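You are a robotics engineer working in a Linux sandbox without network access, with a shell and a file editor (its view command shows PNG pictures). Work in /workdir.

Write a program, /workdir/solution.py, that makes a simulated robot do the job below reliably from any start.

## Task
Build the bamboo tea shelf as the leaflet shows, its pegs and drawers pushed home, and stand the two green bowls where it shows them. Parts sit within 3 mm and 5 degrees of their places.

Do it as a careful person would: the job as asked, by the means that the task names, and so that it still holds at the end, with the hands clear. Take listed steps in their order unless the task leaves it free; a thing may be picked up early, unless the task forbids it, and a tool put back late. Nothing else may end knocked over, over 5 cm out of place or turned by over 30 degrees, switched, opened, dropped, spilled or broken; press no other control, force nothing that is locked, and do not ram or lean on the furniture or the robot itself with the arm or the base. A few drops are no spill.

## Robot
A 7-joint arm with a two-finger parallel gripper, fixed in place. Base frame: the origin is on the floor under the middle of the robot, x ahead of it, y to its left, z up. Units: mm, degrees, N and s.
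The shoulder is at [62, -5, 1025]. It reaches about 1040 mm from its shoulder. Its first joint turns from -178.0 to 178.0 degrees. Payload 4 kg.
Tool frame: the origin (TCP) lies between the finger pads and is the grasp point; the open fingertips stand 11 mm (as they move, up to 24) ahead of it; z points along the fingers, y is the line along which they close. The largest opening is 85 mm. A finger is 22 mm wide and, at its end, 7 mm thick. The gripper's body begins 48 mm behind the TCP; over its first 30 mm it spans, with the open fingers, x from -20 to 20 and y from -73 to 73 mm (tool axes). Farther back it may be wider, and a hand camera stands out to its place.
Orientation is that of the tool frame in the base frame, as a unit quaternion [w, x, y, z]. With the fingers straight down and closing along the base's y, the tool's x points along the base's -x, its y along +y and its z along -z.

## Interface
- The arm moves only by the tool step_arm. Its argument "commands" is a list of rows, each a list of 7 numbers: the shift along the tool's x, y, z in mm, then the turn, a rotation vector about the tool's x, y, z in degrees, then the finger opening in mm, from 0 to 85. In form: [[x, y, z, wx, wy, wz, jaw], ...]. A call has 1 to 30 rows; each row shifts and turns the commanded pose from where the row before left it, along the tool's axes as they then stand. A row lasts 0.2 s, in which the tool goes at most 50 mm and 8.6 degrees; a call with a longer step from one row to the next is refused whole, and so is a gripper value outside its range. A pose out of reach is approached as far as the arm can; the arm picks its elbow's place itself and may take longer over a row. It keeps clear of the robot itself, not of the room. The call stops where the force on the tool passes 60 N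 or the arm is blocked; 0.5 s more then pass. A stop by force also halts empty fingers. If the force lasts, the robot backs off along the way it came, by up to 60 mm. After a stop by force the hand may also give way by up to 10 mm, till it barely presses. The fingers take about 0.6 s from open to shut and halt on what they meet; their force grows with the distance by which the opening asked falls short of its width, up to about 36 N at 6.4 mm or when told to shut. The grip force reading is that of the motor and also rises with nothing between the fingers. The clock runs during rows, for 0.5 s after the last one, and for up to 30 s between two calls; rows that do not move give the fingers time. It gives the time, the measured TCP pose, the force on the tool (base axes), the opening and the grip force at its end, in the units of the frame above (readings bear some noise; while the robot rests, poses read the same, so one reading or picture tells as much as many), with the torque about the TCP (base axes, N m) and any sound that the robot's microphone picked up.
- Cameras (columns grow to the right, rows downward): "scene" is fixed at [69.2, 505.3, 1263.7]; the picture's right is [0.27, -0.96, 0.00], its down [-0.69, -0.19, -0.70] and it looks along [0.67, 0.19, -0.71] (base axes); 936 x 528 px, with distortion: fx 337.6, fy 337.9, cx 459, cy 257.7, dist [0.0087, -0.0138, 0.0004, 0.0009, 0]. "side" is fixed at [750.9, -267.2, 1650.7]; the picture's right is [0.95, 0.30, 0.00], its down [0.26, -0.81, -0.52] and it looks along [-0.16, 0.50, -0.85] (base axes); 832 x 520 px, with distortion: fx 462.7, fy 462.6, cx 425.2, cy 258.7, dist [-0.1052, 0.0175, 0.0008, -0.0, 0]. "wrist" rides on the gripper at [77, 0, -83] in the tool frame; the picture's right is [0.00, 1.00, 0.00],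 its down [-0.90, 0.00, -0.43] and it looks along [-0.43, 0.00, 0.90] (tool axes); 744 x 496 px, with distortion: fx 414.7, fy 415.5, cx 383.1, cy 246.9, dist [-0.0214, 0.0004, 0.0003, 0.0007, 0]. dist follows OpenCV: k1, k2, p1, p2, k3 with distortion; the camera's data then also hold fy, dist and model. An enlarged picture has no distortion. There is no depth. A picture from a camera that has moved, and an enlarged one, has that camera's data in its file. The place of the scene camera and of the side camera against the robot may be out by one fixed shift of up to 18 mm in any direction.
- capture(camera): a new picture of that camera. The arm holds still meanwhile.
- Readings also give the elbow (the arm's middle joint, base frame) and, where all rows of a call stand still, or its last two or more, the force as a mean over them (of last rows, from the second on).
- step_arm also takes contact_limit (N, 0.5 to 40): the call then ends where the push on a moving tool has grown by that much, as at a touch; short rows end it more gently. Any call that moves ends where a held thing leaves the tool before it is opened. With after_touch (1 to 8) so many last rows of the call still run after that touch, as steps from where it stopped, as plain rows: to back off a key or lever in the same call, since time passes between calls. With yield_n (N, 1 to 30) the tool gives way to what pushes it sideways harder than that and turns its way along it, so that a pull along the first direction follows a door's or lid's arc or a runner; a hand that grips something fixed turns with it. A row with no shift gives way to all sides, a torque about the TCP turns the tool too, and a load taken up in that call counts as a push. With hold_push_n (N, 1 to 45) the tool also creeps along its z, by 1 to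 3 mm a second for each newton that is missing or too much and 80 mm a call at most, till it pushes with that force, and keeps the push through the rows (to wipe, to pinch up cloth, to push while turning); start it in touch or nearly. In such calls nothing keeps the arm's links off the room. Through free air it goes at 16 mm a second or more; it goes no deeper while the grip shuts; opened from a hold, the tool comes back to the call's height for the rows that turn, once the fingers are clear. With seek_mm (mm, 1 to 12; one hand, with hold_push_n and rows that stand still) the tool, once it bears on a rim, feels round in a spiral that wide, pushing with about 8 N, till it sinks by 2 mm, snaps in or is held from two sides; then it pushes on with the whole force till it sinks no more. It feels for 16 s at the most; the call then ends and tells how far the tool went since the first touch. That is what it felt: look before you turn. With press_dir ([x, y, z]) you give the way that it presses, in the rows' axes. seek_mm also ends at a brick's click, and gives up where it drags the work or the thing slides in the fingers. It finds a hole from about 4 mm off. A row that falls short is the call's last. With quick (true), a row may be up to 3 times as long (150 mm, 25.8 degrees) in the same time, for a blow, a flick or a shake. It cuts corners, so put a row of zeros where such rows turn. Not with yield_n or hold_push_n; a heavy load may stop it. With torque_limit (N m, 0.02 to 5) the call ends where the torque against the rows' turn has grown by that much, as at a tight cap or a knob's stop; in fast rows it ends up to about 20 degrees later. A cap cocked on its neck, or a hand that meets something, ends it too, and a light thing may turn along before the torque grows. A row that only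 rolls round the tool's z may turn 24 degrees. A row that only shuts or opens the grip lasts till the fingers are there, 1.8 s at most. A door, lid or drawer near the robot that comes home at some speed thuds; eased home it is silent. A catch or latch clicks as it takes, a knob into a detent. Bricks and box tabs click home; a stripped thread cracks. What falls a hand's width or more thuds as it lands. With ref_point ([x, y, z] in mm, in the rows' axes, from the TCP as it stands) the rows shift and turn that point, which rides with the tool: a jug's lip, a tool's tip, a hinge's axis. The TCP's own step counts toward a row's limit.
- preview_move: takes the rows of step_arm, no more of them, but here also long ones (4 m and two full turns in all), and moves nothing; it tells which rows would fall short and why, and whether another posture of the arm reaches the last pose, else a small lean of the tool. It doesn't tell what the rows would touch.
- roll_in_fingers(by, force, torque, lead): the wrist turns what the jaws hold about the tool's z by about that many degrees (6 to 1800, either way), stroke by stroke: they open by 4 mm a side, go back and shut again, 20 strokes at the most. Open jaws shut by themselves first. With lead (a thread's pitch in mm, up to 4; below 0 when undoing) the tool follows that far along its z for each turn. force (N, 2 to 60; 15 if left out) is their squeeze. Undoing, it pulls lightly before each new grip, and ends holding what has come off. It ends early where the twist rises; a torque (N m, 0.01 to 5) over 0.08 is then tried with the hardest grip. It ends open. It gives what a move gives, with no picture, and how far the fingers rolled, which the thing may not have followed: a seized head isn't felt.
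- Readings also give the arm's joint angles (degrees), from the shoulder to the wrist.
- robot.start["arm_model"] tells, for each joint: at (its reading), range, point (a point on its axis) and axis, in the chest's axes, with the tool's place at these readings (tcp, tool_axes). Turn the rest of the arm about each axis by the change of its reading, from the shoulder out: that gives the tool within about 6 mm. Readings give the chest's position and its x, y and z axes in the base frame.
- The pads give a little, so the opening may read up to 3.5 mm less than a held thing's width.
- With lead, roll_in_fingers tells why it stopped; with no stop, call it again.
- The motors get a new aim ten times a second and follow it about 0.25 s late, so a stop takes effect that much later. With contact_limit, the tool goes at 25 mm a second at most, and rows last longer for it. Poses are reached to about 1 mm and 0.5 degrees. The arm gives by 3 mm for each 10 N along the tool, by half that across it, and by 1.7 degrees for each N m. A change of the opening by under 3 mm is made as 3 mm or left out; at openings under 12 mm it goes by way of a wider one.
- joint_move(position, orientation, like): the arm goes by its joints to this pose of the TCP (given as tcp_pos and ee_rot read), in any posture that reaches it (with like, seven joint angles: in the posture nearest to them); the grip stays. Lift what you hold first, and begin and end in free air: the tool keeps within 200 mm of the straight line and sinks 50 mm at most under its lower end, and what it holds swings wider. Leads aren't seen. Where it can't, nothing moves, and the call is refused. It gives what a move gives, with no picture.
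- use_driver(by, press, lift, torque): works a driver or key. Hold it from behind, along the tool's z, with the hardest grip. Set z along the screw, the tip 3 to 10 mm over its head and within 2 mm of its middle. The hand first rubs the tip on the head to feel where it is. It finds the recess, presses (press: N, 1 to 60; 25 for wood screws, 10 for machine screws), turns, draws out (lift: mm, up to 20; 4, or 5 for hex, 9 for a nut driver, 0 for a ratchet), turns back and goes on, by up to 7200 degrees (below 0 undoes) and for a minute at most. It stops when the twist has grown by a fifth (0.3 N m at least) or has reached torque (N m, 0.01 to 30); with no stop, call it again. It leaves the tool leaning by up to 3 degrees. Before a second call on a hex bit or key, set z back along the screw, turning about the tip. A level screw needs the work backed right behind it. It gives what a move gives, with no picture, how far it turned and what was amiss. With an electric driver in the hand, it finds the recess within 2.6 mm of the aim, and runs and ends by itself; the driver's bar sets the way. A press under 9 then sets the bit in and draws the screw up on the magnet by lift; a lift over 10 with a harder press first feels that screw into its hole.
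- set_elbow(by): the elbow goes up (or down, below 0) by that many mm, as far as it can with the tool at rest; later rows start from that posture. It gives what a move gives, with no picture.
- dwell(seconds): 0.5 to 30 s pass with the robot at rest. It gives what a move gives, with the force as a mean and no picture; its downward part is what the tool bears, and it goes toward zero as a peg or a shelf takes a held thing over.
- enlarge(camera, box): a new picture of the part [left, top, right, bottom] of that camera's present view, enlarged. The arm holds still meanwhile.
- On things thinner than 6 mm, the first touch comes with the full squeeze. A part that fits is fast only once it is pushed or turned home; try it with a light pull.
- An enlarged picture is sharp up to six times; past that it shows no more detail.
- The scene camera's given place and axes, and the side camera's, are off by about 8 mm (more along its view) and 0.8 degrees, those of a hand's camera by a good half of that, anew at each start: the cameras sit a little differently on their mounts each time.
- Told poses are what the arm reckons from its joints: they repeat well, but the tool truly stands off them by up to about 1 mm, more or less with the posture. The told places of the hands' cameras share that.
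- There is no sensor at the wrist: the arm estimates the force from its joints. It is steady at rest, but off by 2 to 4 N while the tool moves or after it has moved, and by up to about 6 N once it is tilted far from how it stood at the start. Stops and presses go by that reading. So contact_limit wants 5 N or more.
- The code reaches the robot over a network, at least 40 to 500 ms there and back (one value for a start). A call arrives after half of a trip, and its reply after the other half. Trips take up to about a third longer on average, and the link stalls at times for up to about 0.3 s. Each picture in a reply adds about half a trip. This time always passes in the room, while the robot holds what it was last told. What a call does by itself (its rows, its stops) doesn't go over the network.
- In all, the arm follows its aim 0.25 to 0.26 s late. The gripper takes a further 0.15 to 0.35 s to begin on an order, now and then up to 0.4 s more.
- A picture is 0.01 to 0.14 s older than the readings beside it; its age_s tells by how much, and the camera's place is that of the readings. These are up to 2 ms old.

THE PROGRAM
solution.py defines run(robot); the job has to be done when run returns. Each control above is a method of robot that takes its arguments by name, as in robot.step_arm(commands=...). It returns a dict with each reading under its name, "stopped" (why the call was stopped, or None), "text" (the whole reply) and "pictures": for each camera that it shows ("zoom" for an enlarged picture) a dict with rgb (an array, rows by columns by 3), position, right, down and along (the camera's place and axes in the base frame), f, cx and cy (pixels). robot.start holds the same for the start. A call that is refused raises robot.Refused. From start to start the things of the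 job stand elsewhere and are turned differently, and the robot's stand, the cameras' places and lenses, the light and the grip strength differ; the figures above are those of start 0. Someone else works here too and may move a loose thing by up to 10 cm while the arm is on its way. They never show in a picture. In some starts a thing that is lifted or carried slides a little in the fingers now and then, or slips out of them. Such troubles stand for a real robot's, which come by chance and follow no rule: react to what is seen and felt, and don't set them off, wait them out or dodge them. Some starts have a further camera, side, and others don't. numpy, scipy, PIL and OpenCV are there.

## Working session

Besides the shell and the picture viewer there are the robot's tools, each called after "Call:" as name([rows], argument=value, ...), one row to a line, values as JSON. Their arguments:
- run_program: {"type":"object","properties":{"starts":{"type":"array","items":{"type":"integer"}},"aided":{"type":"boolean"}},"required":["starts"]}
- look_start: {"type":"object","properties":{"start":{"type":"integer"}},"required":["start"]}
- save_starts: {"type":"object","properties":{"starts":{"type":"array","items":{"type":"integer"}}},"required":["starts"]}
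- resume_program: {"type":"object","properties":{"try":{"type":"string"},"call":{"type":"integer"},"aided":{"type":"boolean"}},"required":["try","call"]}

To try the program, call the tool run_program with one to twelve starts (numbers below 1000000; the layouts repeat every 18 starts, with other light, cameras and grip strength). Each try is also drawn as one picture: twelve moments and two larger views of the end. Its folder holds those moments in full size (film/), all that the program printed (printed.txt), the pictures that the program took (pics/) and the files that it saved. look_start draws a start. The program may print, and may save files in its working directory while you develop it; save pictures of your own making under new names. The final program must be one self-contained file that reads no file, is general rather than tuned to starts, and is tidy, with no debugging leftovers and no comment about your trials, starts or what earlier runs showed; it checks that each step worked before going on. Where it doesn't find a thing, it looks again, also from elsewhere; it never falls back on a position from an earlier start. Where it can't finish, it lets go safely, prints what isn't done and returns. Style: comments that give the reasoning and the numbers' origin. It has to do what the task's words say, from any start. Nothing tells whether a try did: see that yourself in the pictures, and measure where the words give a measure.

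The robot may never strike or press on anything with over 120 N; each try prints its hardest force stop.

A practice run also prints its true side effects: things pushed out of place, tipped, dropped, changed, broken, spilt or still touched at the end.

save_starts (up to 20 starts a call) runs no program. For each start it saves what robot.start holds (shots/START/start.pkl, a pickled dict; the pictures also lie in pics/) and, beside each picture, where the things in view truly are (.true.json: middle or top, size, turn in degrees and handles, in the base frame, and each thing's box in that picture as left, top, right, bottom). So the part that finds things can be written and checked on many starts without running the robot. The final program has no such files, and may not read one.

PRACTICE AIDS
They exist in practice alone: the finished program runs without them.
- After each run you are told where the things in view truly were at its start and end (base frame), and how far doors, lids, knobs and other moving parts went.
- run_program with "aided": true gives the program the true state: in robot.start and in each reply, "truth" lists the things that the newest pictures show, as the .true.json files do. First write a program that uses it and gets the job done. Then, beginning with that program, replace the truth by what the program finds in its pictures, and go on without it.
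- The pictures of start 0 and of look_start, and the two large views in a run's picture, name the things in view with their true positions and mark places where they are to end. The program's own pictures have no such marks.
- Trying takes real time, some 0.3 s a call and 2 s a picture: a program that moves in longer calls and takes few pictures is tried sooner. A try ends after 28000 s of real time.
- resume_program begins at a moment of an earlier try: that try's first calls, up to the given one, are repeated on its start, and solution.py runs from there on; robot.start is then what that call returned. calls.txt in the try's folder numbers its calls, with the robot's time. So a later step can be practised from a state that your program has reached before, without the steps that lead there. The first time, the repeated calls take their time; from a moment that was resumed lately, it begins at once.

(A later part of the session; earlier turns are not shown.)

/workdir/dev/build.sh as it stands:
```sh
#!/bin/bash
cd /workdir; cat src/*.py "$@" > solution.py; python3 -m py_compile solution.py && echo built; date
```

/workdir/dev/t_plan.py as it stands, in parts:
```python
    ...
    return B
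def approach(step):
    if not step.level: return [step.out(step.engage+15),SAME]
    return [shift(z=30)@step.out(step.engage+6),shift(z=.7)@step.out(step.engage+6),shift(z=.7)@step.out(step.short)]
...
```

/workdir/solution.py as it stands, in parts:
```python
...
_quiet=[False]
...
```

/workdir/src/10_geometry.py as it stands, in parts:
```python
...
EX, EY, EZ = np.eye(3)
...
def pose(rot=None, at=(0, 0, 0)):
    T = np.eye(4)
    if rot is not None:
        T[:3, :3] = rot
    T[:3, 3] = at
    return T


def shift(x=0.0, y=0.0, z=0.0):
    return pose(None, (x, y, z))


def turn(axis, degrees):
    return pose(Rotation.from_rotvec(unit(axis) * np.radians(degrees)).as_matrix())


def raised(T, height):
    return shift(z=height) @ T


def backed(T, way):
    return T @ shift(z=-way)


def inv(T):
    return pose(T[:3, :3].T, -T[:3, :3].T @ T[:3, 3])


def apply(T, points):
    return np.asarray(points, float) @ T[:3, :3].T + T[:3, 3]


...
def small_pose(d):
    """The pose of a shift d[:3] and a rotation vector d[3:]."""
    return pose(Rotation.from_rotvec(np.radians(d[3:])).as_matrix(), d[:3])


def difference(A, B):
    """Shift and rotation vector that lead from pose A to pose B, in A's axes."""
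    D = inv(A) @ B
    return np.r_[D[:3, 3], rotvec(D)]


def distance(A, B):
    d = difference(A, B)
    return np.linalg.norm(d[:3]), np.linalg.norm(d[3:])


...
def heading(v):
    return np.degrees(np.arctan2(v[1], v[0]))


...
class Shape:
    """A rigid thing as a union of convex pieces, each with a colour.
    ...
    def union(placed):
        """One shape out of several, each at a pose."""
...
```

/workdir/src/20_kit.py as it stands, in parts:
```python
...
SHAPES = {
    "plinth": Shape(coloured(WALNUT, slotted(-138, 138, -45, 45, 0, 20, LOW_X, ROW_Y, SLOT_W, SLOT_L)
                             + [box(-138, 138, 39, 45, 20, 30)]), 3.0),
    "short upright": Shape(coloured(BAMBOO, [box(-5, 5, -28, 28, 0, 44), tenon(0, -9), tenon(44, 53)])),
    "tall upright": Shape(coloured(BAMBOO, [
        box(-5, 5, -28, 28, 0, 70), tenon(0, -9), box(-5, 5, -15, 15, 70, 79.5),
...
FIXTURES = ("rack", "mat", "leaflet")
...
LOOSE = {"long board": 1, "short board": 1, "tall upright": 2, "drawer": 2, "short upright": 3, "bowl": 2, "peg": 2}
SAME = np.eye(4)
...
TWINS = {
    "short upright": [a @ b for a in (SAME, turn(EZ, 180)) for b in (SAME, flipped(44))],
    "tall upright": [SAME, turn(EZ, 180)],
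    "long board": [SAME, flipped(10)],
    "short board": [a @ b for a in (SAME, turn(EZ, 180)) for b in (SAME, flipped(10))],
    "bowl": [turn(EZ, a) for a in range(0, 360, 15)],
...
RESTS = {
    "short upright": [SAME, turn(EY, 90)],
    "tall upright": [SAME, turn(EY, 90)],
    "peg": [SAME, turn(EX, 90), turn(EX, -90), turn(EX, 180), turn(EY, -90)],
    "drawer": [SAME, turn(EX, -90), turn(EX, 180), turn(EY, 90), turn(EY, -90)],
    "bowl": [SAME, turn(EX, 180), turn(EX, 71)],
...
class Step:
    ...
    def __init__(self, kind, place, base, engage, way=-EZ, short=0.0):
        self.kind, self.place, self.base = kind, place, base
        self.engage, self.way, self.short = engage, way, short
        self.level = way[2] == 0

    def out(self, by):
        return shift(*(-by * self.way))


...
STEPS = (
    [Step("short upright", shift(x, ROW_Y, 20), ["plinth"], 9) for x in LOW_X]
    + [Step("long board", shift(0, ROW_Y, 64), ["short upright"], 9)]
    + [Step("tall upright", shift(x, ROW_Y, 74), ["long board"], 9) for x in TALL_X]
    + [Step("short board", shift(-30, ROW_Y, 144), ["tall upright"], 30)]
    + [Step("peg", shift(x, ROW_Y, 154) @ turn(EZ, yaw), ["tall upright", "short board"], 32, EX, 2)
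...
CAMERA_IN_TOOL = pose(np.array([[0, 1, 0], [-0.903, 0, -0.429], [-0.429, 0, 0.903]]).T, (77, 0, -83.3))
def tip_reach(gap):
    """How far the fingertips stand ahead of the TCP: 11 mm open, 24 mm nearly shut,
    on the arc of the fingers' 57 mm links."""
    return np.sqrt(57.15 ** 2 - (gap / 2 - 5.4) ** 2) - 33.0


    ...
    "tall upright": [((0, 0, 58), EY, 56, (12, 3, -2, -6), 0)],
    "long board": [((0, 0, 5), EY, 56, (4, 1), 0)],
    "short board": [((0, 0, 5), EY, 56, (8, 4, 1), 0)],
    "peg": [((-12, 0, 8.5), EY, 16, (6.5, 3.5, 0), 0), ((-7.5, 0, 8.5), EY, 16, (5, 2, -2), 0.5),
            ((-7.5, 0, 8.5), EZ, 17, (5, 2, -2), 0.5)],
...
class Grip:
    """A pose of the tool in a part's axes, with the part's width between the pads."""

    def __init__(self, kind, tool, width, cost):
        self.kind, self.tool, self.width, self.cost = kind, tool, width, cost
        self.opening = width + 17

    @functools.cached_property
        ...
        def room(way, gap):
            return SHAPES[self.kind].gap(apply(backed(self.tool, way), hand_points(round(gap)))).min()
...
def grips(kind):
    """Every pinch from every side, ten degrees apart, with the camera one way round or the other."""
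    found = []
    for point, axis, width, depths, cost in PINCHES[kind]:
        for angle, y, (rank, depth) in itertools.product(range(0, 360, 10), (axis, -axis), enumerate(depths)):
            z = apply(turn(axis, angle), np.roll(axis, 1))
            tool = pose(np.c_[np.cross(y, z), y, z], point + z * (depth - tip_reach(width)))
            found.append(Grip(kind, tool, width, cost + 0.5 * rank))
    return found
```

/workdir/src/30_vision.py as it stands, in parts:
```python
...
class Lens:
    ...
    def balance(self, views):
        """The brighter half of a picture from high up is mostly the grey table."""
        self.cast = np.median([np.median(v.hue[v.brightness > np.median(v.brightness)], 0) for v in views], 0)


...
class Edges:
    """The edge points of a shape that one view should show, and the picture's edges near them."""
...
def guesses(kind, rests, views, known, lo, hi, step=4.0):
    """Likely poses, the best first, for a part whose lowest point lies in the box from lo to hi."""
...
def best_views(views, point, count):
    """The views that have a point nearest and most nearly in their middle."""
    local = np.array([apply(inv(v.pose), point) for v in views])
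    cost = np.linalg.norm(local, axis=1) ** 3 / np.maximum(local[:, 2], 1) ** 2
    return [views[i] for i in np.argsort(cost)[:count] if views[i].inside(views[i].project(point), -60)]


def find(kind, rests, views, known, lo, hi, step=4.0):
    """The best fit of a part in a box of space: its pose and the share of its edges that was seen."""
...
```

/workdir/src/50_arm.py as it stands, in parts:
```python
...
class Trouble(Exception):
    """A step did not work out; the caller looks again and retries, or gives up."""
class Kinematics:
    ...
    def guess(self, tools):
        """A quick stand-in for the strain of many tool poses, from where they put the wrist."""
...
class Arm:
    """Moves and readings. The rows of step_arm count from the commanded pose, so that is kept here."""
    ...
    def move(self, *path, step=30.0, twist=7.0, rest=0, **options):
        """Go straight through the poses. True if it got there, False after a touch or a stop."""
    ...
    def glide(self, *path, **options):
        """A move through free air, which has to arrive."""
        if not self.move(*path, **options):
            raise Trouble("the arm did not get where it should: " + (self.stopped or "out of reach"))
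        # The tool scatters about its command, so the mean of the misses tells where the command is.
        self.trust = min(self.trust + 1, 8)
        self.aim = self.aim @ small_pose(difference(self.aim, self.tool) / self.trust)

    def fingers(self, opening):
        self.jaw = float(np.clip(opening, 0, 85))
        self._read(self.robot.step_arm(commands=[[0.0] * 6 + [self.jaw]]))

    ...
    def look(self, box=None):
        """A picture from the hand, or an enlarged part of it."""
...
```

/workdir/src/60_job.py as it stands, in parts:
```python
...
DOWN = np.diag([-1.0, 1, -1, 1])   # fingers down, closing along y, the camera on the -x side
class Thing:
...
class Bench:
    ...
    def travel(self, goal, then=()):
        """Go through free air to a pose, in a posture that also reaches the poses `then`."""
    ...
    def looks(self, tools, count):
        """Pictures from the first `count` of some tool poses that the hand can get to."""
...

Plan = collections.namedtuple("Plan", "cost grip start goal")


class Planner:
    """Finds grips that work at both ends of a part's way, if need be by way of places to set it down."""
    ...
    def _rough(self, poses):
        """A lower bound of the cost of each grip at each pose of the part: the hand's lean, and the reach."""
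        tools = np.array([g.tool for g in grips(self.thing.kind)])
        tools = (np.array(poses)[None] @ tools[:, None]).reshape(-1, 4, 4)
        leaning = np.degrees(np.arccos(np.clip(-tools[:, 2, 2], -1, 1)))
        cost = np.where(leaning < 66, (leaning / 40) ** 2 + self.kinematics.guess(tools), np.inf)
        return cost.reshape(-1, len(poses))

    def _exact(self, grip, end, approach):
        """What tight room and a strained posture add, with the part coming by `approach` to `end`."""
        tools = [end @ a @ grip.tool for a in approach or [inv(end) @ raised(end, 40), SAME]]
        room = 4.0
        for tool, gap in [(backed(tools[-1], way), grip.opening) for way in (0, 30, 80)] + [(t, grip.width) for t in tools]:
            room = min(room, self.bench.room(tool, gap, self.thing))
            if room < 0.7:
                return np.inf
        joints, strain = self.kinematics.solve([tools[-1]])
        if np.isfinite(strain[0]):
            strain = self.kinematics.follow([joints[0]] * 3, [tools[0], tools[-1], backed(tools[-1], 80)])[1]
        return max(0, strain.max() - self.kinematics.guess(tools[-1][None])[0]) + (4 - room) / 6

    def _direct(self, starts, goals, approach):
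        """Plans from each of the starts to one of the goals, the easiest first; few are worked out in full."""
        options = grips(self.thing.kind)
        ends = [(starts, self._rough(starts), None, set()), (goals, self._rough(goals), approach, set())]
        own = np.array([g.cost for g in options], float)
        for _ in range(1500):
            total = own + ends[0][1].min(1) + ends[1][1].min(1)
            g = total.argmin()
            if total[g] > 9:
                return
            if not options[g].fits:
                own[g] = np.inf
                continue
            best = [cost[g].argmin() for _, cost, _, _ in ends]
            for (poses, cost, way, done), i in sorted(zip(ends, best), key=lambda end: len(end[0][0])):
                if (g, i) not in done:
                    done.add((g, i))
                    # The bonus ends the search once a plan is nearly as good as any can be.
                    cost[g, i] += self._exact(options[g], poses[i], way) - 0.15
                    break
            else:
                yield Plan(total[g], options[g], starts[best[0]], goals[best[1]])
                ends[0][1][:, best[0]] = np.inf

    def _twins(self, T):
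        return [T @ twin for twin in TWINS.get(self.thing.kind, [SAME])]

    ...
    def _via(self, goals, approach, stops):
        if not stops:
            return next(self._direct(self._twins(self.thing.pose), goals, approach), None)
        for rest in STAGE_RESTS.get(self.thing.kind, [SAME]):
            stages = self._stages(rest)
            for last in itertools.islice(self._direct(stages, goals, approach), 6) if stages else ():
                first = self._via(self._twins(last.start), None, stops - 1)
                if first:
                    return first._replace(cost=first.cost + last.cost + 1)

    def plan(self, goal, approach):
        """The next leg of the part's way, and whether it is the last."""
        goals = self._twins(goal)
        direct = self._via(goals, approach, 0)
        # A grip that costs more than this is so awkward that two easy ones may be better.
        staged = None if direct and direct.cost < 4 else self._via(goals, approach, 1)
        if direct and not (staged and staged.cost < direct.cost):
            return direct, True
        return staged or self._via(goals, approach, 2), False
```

View /tmp/a.png

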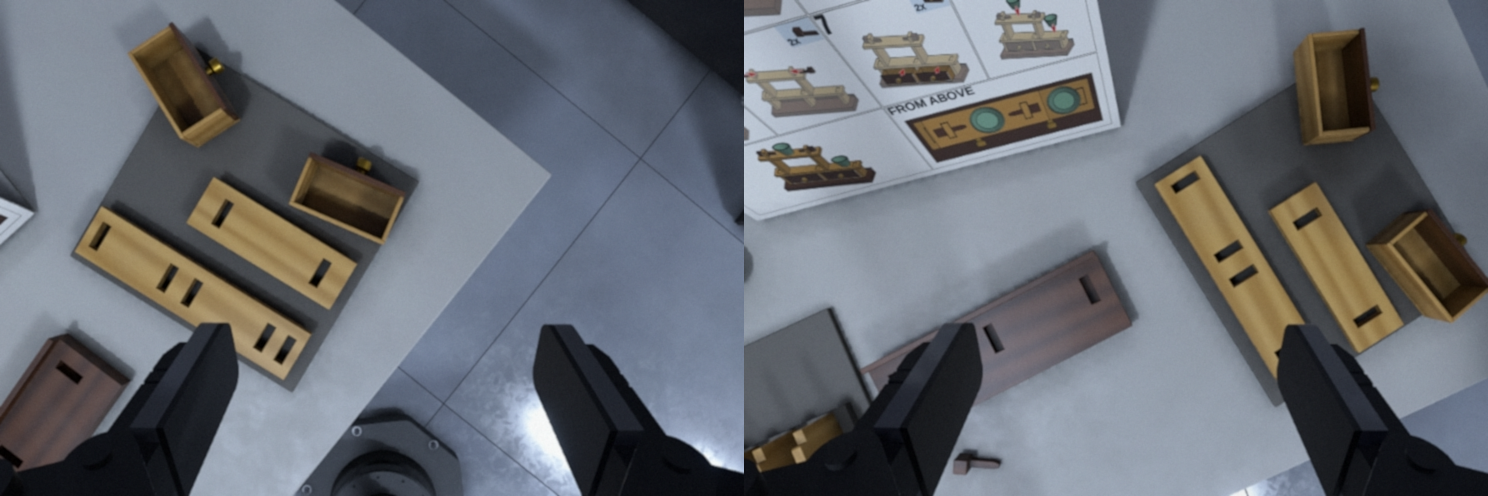

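```bash
cd /workdir; python3 - <<'E'
p='src/20_kit.py'; s=open(p).read()
s=s.replace('''    "long board": [((0, 0, 5), EY, 56, (4, 1), 0)],
    "short board": [((0, 0, 5), EY, 56, (8, 4, 1), 0)],
''','''    "long board": [((x, 0, 5), EY, 56, (9, 4) if x else (4, 1), abs(x) / 25) for x in (0, -20, 20, -40, 40)],
    "short board": [((x, 0, 5), EY, 56, (8, 4), abs(x) / 25) for x in (0, -20, 20, -40, 40)],
''')
s=s.replace('''    def __init__(self, kind, tool, width, cost):
        self.kind, self.tool, self.width, self.cost = kind, tool, width, cost
        self.opening = width + 17
''','''    def __init__(self, kind, tool, width, opening, cost):
        self.kind, self.tool, self.width, self.opening, self.cost = kind, tool, width, opening, cost
''')
s=s.replace('''            found.append(Grip(kind, tool, width, cost + 0.5 * rank))
''','''            # The fingers open by 17 mm more than the width; by 9 mm where there is no room for that.
            found += [Grip(kind, tool, width, width + extra, cost + 0.5 * rank + (extra < 10)) for extra in (17, 9)]
''')
s=s.replace('''    def out(self, by):
        return shift(*(-by * self.way))
''','''        # A part that slides in is held half its play above the surface that it will rest on.
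        self.lift = shift(z=0.7 * self.level)
        self.hover = self.out(engage + (6 if self.level else 13))
        self.approach = [raised(self.hover, 30), self.hover, self.out(short)]

    def out(self, by):
        """The part's pose that far short of home, in the axes that it has at home."""
        return self.lift @ shift(*(-by * self.way))
''').replace("        self.level = way[2] == 0\n\n","        self.level = way[2] == 0\n")
open(p,'w').write(s)
E
cat > src/70_survey.py <<'E'


# ------------------------------------------------------------------ finding the things

def from_above(x, y, z, azimuth=None):
    """The tool's pose with the camera at a point, looking straight down, the fingers on the robot's side."""
    facing = turn(EZ, (heading((x, y)) if azimuth is None else azimuth) - 90) @ turn(EX, 180)
    return shift(x, y, z) @ facing @ inv(CAMERA_IN_TOOL)


def overviews(stations):
    """From this height a picture takes in 800 mm of the table, and the hand passes over the leaflet."""
    return [from_above(*apply(turn(EZ, azimuth), (radius, 0, 1190))) for azimuth, radius in stations]


def aimed(frame, point, yaw, tilt, way):
    """The tool turned and tilted against a frame, with a point `way` ahead of the fingers and in clear view."""
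    return shift(*apply(frame, point)) @ turn(EZ, heading(frame[:3, 1]) + yaw) @ turn(EY, tilt) @ DOWN @ shift(44, 0, -way)


def misfit(thing, T):
    """How far a part is from a pose: the shift of its middle and the turn, for the nearest of its twins."""
    return min(((np.linalg.norm(thing.middle - apply(T, thing.shape.middle)), distance(thing.pose @ twin, T)[1])
                for twin in TWINS.get(thing.kind, [SAME])), key=lambda pair: pair[1])


class Scout(Bench):
    """Finds the things and keeps track of them."""

    def survey(self):
        lens = self.arm.lens
        views = self._find_plinth()
        views += self.sweep()
        lens.balance(views)
        self._fit_plinth(best_views(views, self.plinth.middle, 6), 15)
        self.table = self.plinth.pose[2, 3]
        self._find_leaflet(views)
        # Close pictures of the plinth with the hand turned four ways tell how the camera sits on the hand.
        # The hand is kept 45 mm higher meanwhile, since the parts round it are not known yet.
        self.table += 45
        close = self.looks([aimed(self.plinth.pose, (0, 0, 20), yaw, tilt, 155) for yaw, tilt in (
            (90, 0), (180, 25), (270, 0), (180, -5), (90, 30), (270, 25), (135, 10), (225, 10))], 5)
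        if self._fit_plinth(close, 10) < 0.6:
            raise Trouble("the plinth is not where it seemed to be")
        self.table = self.plinth.pose[2, 3]
        self._find_leaflet(views)
        for kind, count in LOOSE.items():
            for _ in range(count):
                self.things.append(Thing(kind, SAME))
                self.things[-1].lost = True
        self.search(views[-8:], *self._whole_table(), upright=True)
        if any(t.lost for t in self.things):
            self.search_table()
        self._find_mats(views)

    def sweep(self, extra=0):
        """Pictures of the table up to 70 degrees to both sides of the plinth, near and far."""
        middle = heading(self.plinth.middle)
        stations = ((15, 540), (45, 540), (40, 710), (13, 710), (-13, 710), (-40, 710), (-45, 540), (-15, 540))
        return self.looks(overviews([(middle + a * (1 + extra), r - 120 * extra) for a, r in stations]), 8)

    def _whole_table(self):
        middle = self.plinth.middle[:2]
        return np.r_[np.maximum(middle - 620, (-150, -1000)), self.table], np.r_[np.minimum(middle + 620, 1050), self.table + 18]

    def _fit_plinth(self, views, reach):
        self.plinth.pose, share, _ = fit(self.plinth.shape, self.plinth.pose, views, [10, 10, 10, 0.1, 0.1, 3],
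                                         self.others(self.plinth), reach, self.arm.lens)
        return share

    def _find_plinth(self):
        """Look further and further to the sides until the plinth shows; neither the table's height nor the
        camera's mounting is known yet, so both are fitted along with each guess."""
        lens, shape, views = self.arm.lens, SHAPES["plinth"], []
        for azimuths in ((-40, -15, 15, 40), (65, 28, 0, -28, -65), (-90, -115, 90, 115)):
            views += self.looks(overviews([(a, 540) for a in azimuths]), 5)
            lens.balance(views)
            fits = []
            for T in guesses("plinth", [SAME], views, [], (-300, -850, 600), (950, 850, 900), 12)[:6]:
                for turned in (T, T @ turn(EZ, 180)):
                    near = best_views(views, T[:3, 3], 4)
                    found, share, count = fit(shape, turned, near, [20, 20, 20, 0.1, 0.1, 5], [], 25, lens)
                    fits.append((share * count / (count + 40), found, lens.fix))
                    lens.fix = SAME
            score, T, fix = max(fits, key=lambda f: f[0], default=(0, None, None))
            if score > 0.5:
                self.plinth, lens.fix = Thing("plinth", T), fix
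                self.plinth.place = SAME
                self.things = [self.plinth]
                return views
        raise Trouble("the plinth was not found")

    def _find_leaflet(self, views):
        self.things = [self.plinth]
        lo, hi = self._whole_table()
        T, share = find("drawing", [SAME], views, self.others(), lo + (0, 0, 10), hi + (0, 0, 5), 5.0)
        if share > 0.45:
            self.things.append(Thing("leaflet", T))

    def _find_mats(self, views):
        """The grey boards have no colour to find them by, but each is square with the parts packed on it."""
        for kind, part, places in (("rack", "tall upright", [shift(x, 10) for x in (-92, -46)]),
                                   ("mat", "long board", [shift(-92, 0) @ turn(EZ, 90)])):
            fits = []
            for thing, place, yaw in itertools.product(self.things, places, (0, 180)):
                if thing.kind == part and not thing.lost:
                    T = shift(*thing.middle[:2], self.table) @ turn(EZ, heading(thing.pose[:3, 0]) + yaw) @ inv(place)
                    fits.append(fit(SHAPES[kind], T, best_views(views, T[:3, 3], 4), [8, 8, 0.1, 0.1, 0.1, 3], self.others(), 8))
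            T, share, _ = max(fits, key=lambda f: f[1], default=(None, 0, 0))
            if share > 0.45:
                self.things.append(Thing(kind, T))

    def search(self, views, lo, hi, upright=False):
        """Look for the lost parts in a box of space, by their colours and edges."""
        for thing in self.things:
            if thing.lost:
                rests = [SAME] if upright else RESTS.get(thing.kind, [SAME])
                T, share = find(thing.kind, rests, views, self.others(), lo, hi)
                if share > 0.5:
                    thing.pose, thing.lost = T, False

    def search_table(self):
        for extra in (0, 0.5):
            views = self.sweep(extra)
            self.check_loose(views, self.plinth.middle, 2000)
            self.search(views, *self._whole_table())
            if not any(t.lost for t in self.things):
                return

    def search_round(self, point):
        """Find lost parts near a point: a moved thing goes 100 mm at most, a dropped one rolls about as far."""
        x, y = point[:2] * min(1, 720 / np.linalg.norm(point[:2]))
        spots = [apply(turn(EZ, heading(point) + a), (75, 0, 0)) + (x, y, 0) for a in (45, 135, 225, 315, 0, 90, 180, 270)]
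        views = self.looks([from_above(a, b, self.table + height) for height in (340, 440) for a, b, _ in spots], 4)
        self.check_loose(views, point, 250)
        lo, hi = np.r_[point[:2] - 190, self.table], np.r_[point[:2] + 190, self.table + 25]
        self.search(views, lo, hi)
        self.search(views, lo + (0, 0, 25), hi + (0, 0, 150))
        if any(t.lost for t in self.things):
            self.search_table()

    def refit(self, thing, views, reach=6.0):
        """Fit a loose part anew. False if the pictures should show it there and do not."""
        T, share, count = fit(thing.shape, thing.pose, views, [5, 5, 3] + [200 / thing.shape.radius] * 3, self.others(thing), reach)
        if share >= 0.5 and count >= 20:
            thing.pose = T
        return share >= 0.5 or count < 20

    def check_loose(self, views, point, radius):
        for thing in self.things:
            if thing.kind in LOOSE and thing.place is None and not thing.lost and thing is not self.held and (
                    np.linalg.norm((thing.middle - point)[:2]) < radius):
                thing.lost = not self.refit(thing, best_views(views, thing.middle, 4))

    def built(self):
        return [t for t in self.things if t.place is not None]

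    def fit_built(self, parts, start, views, spread, reach):
        """Fit built parts as one body; gives the shelf's pose as they have it, and the share of edges seen."""
        others = self.others(*parts)
        if self.held:
            others += [(self.held.shape, view.tool @ self.in_hand, 1.0) for view in views]
        T, share, count = fit(Shape.union([(t.shape, t.place) for t in parts]), start, views, spread, others, reach)
        return (T, share) if count >= 20 else (start, 1.0)

    def move_shelf(self, T):
        change = T @ inv(self.plinth.pose)
        for thing in self.built():
            thing.pose = change @ thing.pose

    def fit_shelf(self, views, reach):
        frame = [t for t in self.built() if t.kind not in ("peg", "drawer", "bowl")]
        T, share = self.fit_built(frame, self.plinth.pose, views, [reach, reach, 0.5, 0.05, 0.05, reach / 3], reach)
        if share < 0.45:
            raise Trouble("the shelf does not show where it stood")
        self.move_shelf(raised(shift(*T[:3, 3]) @ turn(EZ, heading(T[:3, 0])), 0))
E
cat > src/80_build.py <<'E'


# ------------------------------------------------------------------ building

# Sideways tries (across the slot's narrow way, across its long way) when a part does not go in; the play is 1 mm.
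NUDGES = [(0, 0), (0.8, 0), (-0.8, 0), (0, 0), (1.6, 0.7), (-1.6, -0.7), (0.4, -1.5), (-0.4, 1.5)]


class Builder(Scout):
    def pick(self, thing, plan):
        """Look at a part from two sides, then take it. False if it lies too differently for the plan."""
        arm, grip = self.arm, plan.grip
        twin = inv(thing.pose) @ plan.start
        tool = plan.start @ grip.tool
        arm.jaw = 85.0
        views = self.looks([backed(tool, 110) @ shift(*side) for side in ((0, 100), (0, -100), (-70, 0), (70, 0))], 1)
        self.travel(backed(tool, 80), [tool])
        views.append(arm.look())
        if not self.refit(thing, views):
            thing.lost = True
            raise Trouble(f"the {thing.kind} is not where it was")
        self.check_loose(views, thing.middle, 140)
        if any(t.lost for t in self.things):
            raise Trouble(f"something next to the {thing.kind} has been moved")
        if thing.kind == "bowl":
            # Nothing shows how a bowl is turned about its own axis, so that stays as planned.
            thing.pose = thing.pose @ turn(EZ, difference(thing.pose @ twin, plan.start)[5])
        tool = thing.pose @ twin @ grip.tool
        if min(self.room(tool, grip.opening, thing), self.room(tool, grip.width, thing)) < 0.3:
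            return False
        arm.jaw = grip.opening
        arm.glide(backed(tool, 60), backed(tool, 40), rest=1)
        if not arm.move(tool, step=5, contact_limit=8):
            if distance(arm.tool, tool)[0] > 3:
                raise Trouble(f"the fingers met something on the way to the {thing.kind}")
            arm.move(backed(arm.aim, 1))
        arm.fingers(0)
        if not grip.width - 4 < arm.gap < grip.width + 3:
            arm.fingers(grip.opening)
            raise Trouble(f"the fingers did not close on the {thing.kind}")
        # Closing, the pads centre the part and turn it square with them.
        slip = difference(SAME, inv(arm.tool) @ tool) * (1, 0, 1, 0, 1, 0)
        self.held, self.grip, self.in_hand = thing, grip, small_pose(slip) @ inv(grip.tool)
        arm.glide(raised(arm.aim, 15), step=4)
        arm.glide(raised(arm.aim, 35), step=12)
        return True

    def fit_held(self, view, reach):
        """Between the pads a part can only slide and turn about the line along which they close."""
        pads = shift(z=tip_reach(self.grip.width) - 8)
        shape = Shape.union([(self.held.shape, inv(pads) @ self.in_hand)])
        loose = 4 if self.grip.width in (14, 49.5) else 1
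        T, share, count = fit(shape, view.tool @ pads, [view], [reach, 0.7, reach, loose, 2 * reach, loose], self.others(), reach)
        if share >= 0.45:
            self.in_hand = inv(view.tool) @ T @ inv(pads) @ self.in_hand
        return share >= 0.45

    def see_held(self, view):
        if not self.fit_held(view, 4) and not self.fit_held(view, 12):
            raise Trouble(f"the {self.held.kind} does not show in the fingers as it should")

    def home(self, step, twin, views):
        """Where the part has to go, as the pictures show the parts that take it."""
        base = [t for t in self.built() if t.kind in step.base]
        # The upper frame rocks along the shelf under a light push, until the pegs are in.
        play = 3 if step.kind == "peg" else 0.7
        T, _ = self.fit_built(base, self.plinth.pose, views, [play, 0.7, 0.3, 0.05, 0.05, 0.3], play + 1)
        return T @ step.place @ twin

    def place(self, step, plan):
        arm, thing = self.arm, self.held
        twin = inv(self.plinth.pose @ step.place) @ plan.goal
        self.in_hand = self.in_hand @ inv(twin)

        def tool(home, offset):
            return home @ offset @ inv(self.in_hand)

        home = self.plinth.pose @ step.place
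        above = raised(tool(home, step.hover), 30)
        # From higher up and to the side, the held part does not hide its place.
        sides = [shift(*self.plinth.pose[:3, :3] @ side) @ above for side in ((0, -60, 45), (0, 40, 45), (0, 0, 45))]
        views = self.looks(sides, 1)
        if views:
            self.see_held(views[0])
            self.fit_shelf(views, 6)
        home = self.plinth.pose @ step.place
        self.travel(raised(tool(home, step.hover), 30), [tool(home, step.out(step.short))])
        if not arm.move(tool(home, step.hover), step=5, rest=1, contact_limit=7):
            raise Trouble(f"the {thing.kind} met something on the way to its place")
        for across, along in NUDGES:
            view = arm.look()
            self.see_held(view)
            self.fit_shelf(views + [view], 2.5)
            home = self.home(step, SAME, views + [view])
            nudge = shift(*(across * EZ + along * np.cross(EZ, step.way) if step.level else (across, along, 0)))
            if step.level:
                if self.slide_in(step, home @ nudge):
                    break
            elif self.lower_in(step, home @ nudge):
                break
            views = [] if step.level else views
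            arm.glide(tool(home, step.hover), step=4, rest=1)
        else:
            raise Trouble(f"the {thing.kind} does not go in")
        self.let_go()
        thing.place = step.place

    def way_left(self, step):
        """The held part's pose against its home, by a new picture of both."""
        view = self.arm.look()
        self.see_held(view)
        self.fit_shelf([view], 5 if step.level else 1.5)
        return inv(self.home(step, SAME, [view])) @ view.tool @ self.in_hand

    def lower_in(self, step, home):
        arm, back = self.arm, inv(self.in_hand)
        arm.glide(home @ step.out(step.engage + 8) @ back, home @ step.out(step.engage + 3) @ back, step=4)
        arm.move(home @ step.out(-3) @ back, step=2, contact_limit=6)
        if difference(home, arm.tool @ self.in_hand)[2] > 4.5:
            return False
        if step.engage:
            # 3 mm of the arm's give are about 10 N.
            arm.move(raised(arm.aim, -3), step=1, rest=1)
            arm.move(raised(arm.aim, 3), step=1.5, rest=1)
        # A board that rests on a tenon with one end sinks at the fingers all the same.
        return apply(self.way_left(step), self.held.shape.corners)[:, 2].max() - self.held.shape.hi[2] < 4.5

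    def slide_in(self, step, home):
        """The shelf would slide before the arm feels it, so a picture has to show that the part has entered."""
        arm, back = self.arm, inv(self.in_hand)
        arm.glide(home @ step.out(step.engage + 3) @ back, step=3, rest=1)
        arm.move(home @ step.out(step.engage - 7) @ back, step=1.5, rest=1, contact_limit=6)
        if -self.way_left(step)[:3, 3] @ step.way > step.engage - 4:
            return False
        arm.move(home @ step.out(step.short) @ back, step=2, rest=1, contact_limit=8)
        return -self.way_left(step)[:3, 3] @ step.way < step.engage - 16

    def let_go(self):
        arm, thing = self.arm, self.held
        thing.pose = arm.tool @ self.in_hand
        arm.fingers(self.grip.opening)
        self.held = None
        arm.glide(backed(arm.aim, 25), step=8)
        arm.glide(backed(arm.aim, 55), rest=1)

    def set_down(self, goal):
        """Stand the held part on a free spot."""
        arm = self.arm
        self.travel(raised(goal @ inv(self.in_hand), 35), [goal @ inv(self.in_hand)])
        self.fit_held(arm.look(), 5)
        arm.move(raised(goal @ inv(self.in_hand), 10), raised(goal @ inv(self.in_hand), -5), step=3, contact_limit=6)
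        self.let_go()

    def fetch(self, step):
        """Take a part for a step, with a grip that lets it be built in."""
        for _ in range(6):
            loose = [t for t in self.things if t.kind == step.kind and t.place is None and not t.lost]
            plans = [(t, *Planner(self, t).plan(self.plinth.pose @ step.place, step.approach)) for t in loose]
            plans = [p for p in plans if p[1]]
            if not plans:
                raise Trouble(f"no {step.kind} can be taken")
            thing, plan, last = min(plans, key=lambda p: p[1].cost)
            if self.pick(thing, plan):
                if last:
                    return plan
                self.set_down(plan.goal)
        raise Trouble(f"no {step.kind} could be taken")
E
cat > dev/exp4.py <<'E'

def run(robot):
    robot=Spy(robot); B=Builder(robot); _quiet[0]=True; t0=_time.time()
    B.survey()
    print('survey',robot.n,round(_time.time()-t0),difference(SAME,B.arm.lens.fix),[t.kind for t in B.things if t.lost or t.kind in FIXTURES])
    _quiet[0]=False
    for k,st in enumerate(STEPS):
        print('STEP',k,st.kind,robot.n)
        pickle.dump((B.arm.lens.fix,B.arm.lens.cast,B.table,B.arm.aim,B.arm.jaw,[(t.kind,t.pose,t.place) for t in B.things]),open(f'state{k}.pkl','wb'))
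        try:
            plan=B.fetch(st); print('  grip',np.round(plan.grip.tool[:3,3]),plan.grip.width,plan.cost)
            B.place(st,plan)
        except Trouble as e:
            print('TROUBLE',e,robot.n); return
E
cat > dev/debug.py <<'E'

import pickle, os, time as _time, builtins
_log=open('log.txt','w')
def log(*a): builtins.print(*a,file=_log,flush=True)
def print(*a): log(*a); builtins.print(*a)
_fit=fit; _count=[0]; _quiet=[False]
def _overlay(view,shape,T,others):
    im=view.rgb.copy(); e=Edges(view,shape,T,list(others),3)
    if e.count:
        for a,w in zip(e.at,e.weight): cv2.circle(im,(int(a[0]*16),int(a[1]*16)),10,(255,0,0) if w>0.5 else (0,120,255),-1,cv2.LINE_AA,4)
    return im
def fit(shape,start,views,spread,others=(),reach=6.0,lens=None,**kw):
    import sys
    T,s,n=_fit(shape,start,views,spread,others,reach,lens,**kw)
    f=sys._getframe(1); who=f.f_code.co_name
    if who=='fit_built': who=f.f_back.f_code.co_name
    if views and who not in ('find',):
        name=next((k for k,v in SHAPES.items() if v is shape),'').replace(' ','_')
        _count[0]+=1
        log(f'   fit{_count[0]:03d} {who} {name} at {np.round(T[:3,3],1)} moved {np.round(difference(start,T),1)} share {s:.2f} n {n} pic {getattr(views[-1],"call",0)}')
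        if not _quiet[0]:
            os.makedirs('fits',exist_ok=True)
            cv2.imwrite(f'fits/{_count[0]:03d}.jpg',_overlay(views[-1],shape,T,others)[:,:,::-1],[1,85])
    return T,s,n
class Spy:
    def __init__(s,r): s._r=r; s.start=r.start; s.Refused=r.Refused; s.n=0; s.log=open('moves.txt','w'); s.truths=open('truths.pkl','wb')
    def __getattr__(s,k):
        f=getattr(s._r,k)
        def g(**kw):
            s.n+=1
            try: r=f(**kw)
            except s.Refused as e:
                log(f'   [{s.n}] REFUSED',k,e); raise
            extra=[l for l in r['text'].split('\n') if not l.startswith(('time_s','tcp_pos','ee_rot','contact_force','wrist_torque','finger_gap','gripper_force','joint angles','elbow','chest','joints allow','taken','every row','stopped in row','mean force')) and 'times; it has' not in l]
            if extra: log(f'   [{s.n}] {k}:',extra)
            if r.get('stopped'): log(f'   [{s.n}] STOP',r['stopped'] if 'as much as was asked' not in r['stopped'] else 'touch')
            s.log.write(f"{s.n} {k} rows={len(kw.get('commands',[]))} { {a:b for a,b in kw.items() if a in ('contact_limit','hold_push_n','seek_mm')} } t={r.get('time_s')} p={r.get('tcp_pos')} q={r.get('ee_rot')} F={r.get('contact_force')} M={r.get('wrist_torque')} gap={r.get('finger_gap')} gf={r.get('gripper_force')} j={r.get('joint angles')} {'STOP' if r.get('stopped') else ''}\n"); s.log.flush()
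            if 'truth' in r and k=='capture': s.truth=r['truth']; pickle.dump((s.n,r['truth']),s.truths); s.truths.flush()
            return r
        return g
_look=Arm.look
def _look2(self,box=None):
    v=_look(self,box); v.call=self.robot.n; return v
Arm.look=_look2
_wl=Builder.way_left
def _wl2(self,step):
    r=_wl(self,step); log('   way_left',np.round(difference(SAME,r),1),'F',self.arm.force); return r
Builder.way_left=_wl2
np.set_printoptions(precision=2,suppress=True,linewidth=200)
E
sed -i 's/^def approach(step):/def approach(step):\n    return step.approach/' dev/t_plan.py
timeout 300 python3 -u dev/t_plan.py 8 | head -8; dev/build.sh dev/debug.py dev/exp4.py
```

```text
start 8 ['mat', 'rack', 'leaflet']
   short upright c-0.3 w56 at[0, 0, 39] lean0/0 cam[-1.0, 0.0, -0.0] 0s
   short upright c-0.3 w56 at[0, 0, 39] lean0/0 cam[-1.0, 0.0, -0.0] 0s
   short upright c-0.3 w56 at[0, 0, 39] lean0/0 cam[-1.0, 0.0, -0.0] 0s
   long board c0.2 w56 at[0, 0, 20] lean0/0 cam[-1.0, 0.0, -0.0] 1s
   tall upright c-0.3 w56 at[0, 0, 65] lean0/0 cam[-1.0, 0.0, -0.0] 0s
   tall upright c-0.3 w56 at[0, 0, 65] lean0/0 cam[-1.0, 0.0, -0.0] 0s
   short board c0.6 w56 at[-20, 0, 16] lean0/0 cam[-1.0, 0.0, -0.0] 1s
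built
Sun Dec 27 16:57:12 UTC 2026Traceback (most recent call last):
  File "/workdir/dev/t_plan.py", line 35, in <module>
    if len(sys.argv)>1 or st.kind in('drawer',) or 'NONE' in out or len(out)>1 or p.cost>2: print('  ',st.kind,' -> '.join(out),f'{time.time()-t0:.0f}s')
                                                                                            ~~~~~^^^^^^^^^^^^^^^^^^^^^^^^^^^^^^^^^^^^^^^^^^^^^^^^^^^^^^^^
BrokenPipeError: [Errno 32] Broken pipe
```

```bash
cd /workdir; python3 - <<'E'
p='src/60_job.py'; s=open(p).read()
s=s.replace('''        """What tight room and a strained posture add, with the part coming by `approach` to `end`."""
        tools = [end @ a @ grip.tool for a in approach or [inv(end) @ raised(end, 40), SAME]]
''','''        """What tight room and a strained posture add, with the part coming to `end` by the shifts `approach`."""
        tools = [a @ end @ grip.tool for a in approach]
''')
s=s.replace("(starts, self._rough(starts), None, set())","(starts, self._rough(starts), FROM_ABOVE, set())")
s=s.replace("self._via(self._twins(last.start), None, stops - 1)","self._via(self._twins(last.start), FROM_ABOVE, stops - 1)")
s=s.replace('''Plan = collections.namedtuple("Plan", "cost grip start goal")
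''','''Plan = collections.namedtuple("Plan", "cost grip start goal")
FROM_ABOVE = [shift(z=40), SAME]
''')
s=s.replace('''        goals = self._twins(goal)
''','''        goals, approach = self._twins(goal), [goal @ a @ inv(goal) for a in approach]
''')
open(p,'w').write(s)
E
dev/build.sh dev/debug.py dev/exp4.py
```

```text
built
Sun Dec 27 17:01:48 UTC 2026
```

Call:
run_program(starts=[0], aided=true)

```text
start 0: the program ran to its end; ended at 684 s after 362 calls; force stops 0; side effects: shelf drawer0 is still touched; picture: runs/013_start0/film.png
truly, at the start (base frame, mm): shelf plinth middle [503.0, 373.0, 745.0], turned -25.0 degrees; short upright middle [260.0, 571.0, 770.0], turned -45.0 degrees; short upright middle [293.0, 539.0, 770.0], turned -45.0 degrees; short upright middle [325.0, 506.0, 770.0], turned -45.0 degrees; tall upright middle [195.0, 636.0, 793.0], turned -45.0 degrees; tall upright middle [228.0, 604.0, 793.0], turned -45.0 degrees; long shelf board middle [612.0, 185.0, 751.0], turned 47.0 degrees; short shelf board middle [646.0, 93.0, 751.0], turned 47.0 degrees; locking peg middle [172.0, 483.0, 746.0], turned -119.0 degrees; small tea drawer middle [727.0, -20.0, 759.0], turned -15.0 degrees; locking peg middle [239.0, 473.0, 746.0], turned -88.0 degrees; small tea drawer middle [881.0, 172.0, 754.0], turned 137.0 degrees; celadon tea bowl middle [272.0, 726.0, 754.0], turned -55.0 degrees; celadon tea bowl middle [415.0, 599.0, 754.0], turned 121.0 degrees; second shelf parts board middle [680.0, 123.0, 738.0], turned -43.0 degrees
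truly, at the end (base frame, mm): shelf plinth middle [505.0, 379.0, 745.0], turned -28.0 degrees; short upright middle [611.0, 335.0, 772.0], turned -28.0 degrees; short upright middle [510.0, 389.0, 772.0], turned -28.0 degrees; short upright middle [408.0, 442.0, 772.0], turned -28.0 degrees; tall upright middle [536.0, 375.0, 849.0], turned -28.0 degrees; tall upright middle [430.0, 431.0, 849.0], turned -28.0 degrees; long shelf board middle [510.0, 389.0, 799.0], turned -28.0 degrees; short shelf board middle [483.0, 403.0, 879.0], turned -28.0 degrees; locking peg middle [424.0, 434.0, 892.0], turned -27.0 degrees; small tea drawer middle [414.0, 352.0, 774.0], turned -28.0 degrees; locking peg middle [535.0, 376.0, 892.0], turned 153.0 degrees; small tea drawer middle [881.0, 172.0, 754.0], turned 137.0 degrees; celadon tea bowl middle [272.0, 726.0, 754.0], turned -55.0 degrees; celadon tea bowl middle [415.0, 599.0, 754.0], turned 121.0 degrees; first shelf parts board middle [253.0, 564.0, 739.0], turned -45.0 degrees; second shelf parts board middle [680.0, 123.0, 738.0], turned -43.0 degrees
survey 51 90 [-1.93  1.34 -7.94 -0.03  0.42 -0.55] ['leaflet', 'rack', 'mat']
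STEP 0 short upright 51
  grip [-0.  0. 39.] 56 -0.2998439725506943
STEP 1 short upright 77
  grip [-0.  0. 39.] 56 -0.2999773046252687
STEP 2 short upright 111
  grip [-0.  0. 39.] 56 -0.2999631208647527
STEP 3 long board 149
  grip [  0.   0. -10.] 56 0.0775688662260364
STEP 4 tall upright 175
  grip [-0.  0. 65.] 56 -0.29995089043705553
STEP 5 tall upright 201
  grip [-0.  0. 65.] 56 -0.29996873037857263
STEP 6 short board 227
  grip [ 0.  0. -6.] 56 -0.2999823764434145
STEP 7 peg 253
  grip [-12.   0.  26.] 16 0.27158624746883436
STEP 8 peg 279
  grip [-12.   0.  26.] 16 0.30057092602392355
STEP 9 drawer 305
  grip [  0. -42.  38.] 14 0.5217359256617385
TROUBLE the drawer does not go in 362
```

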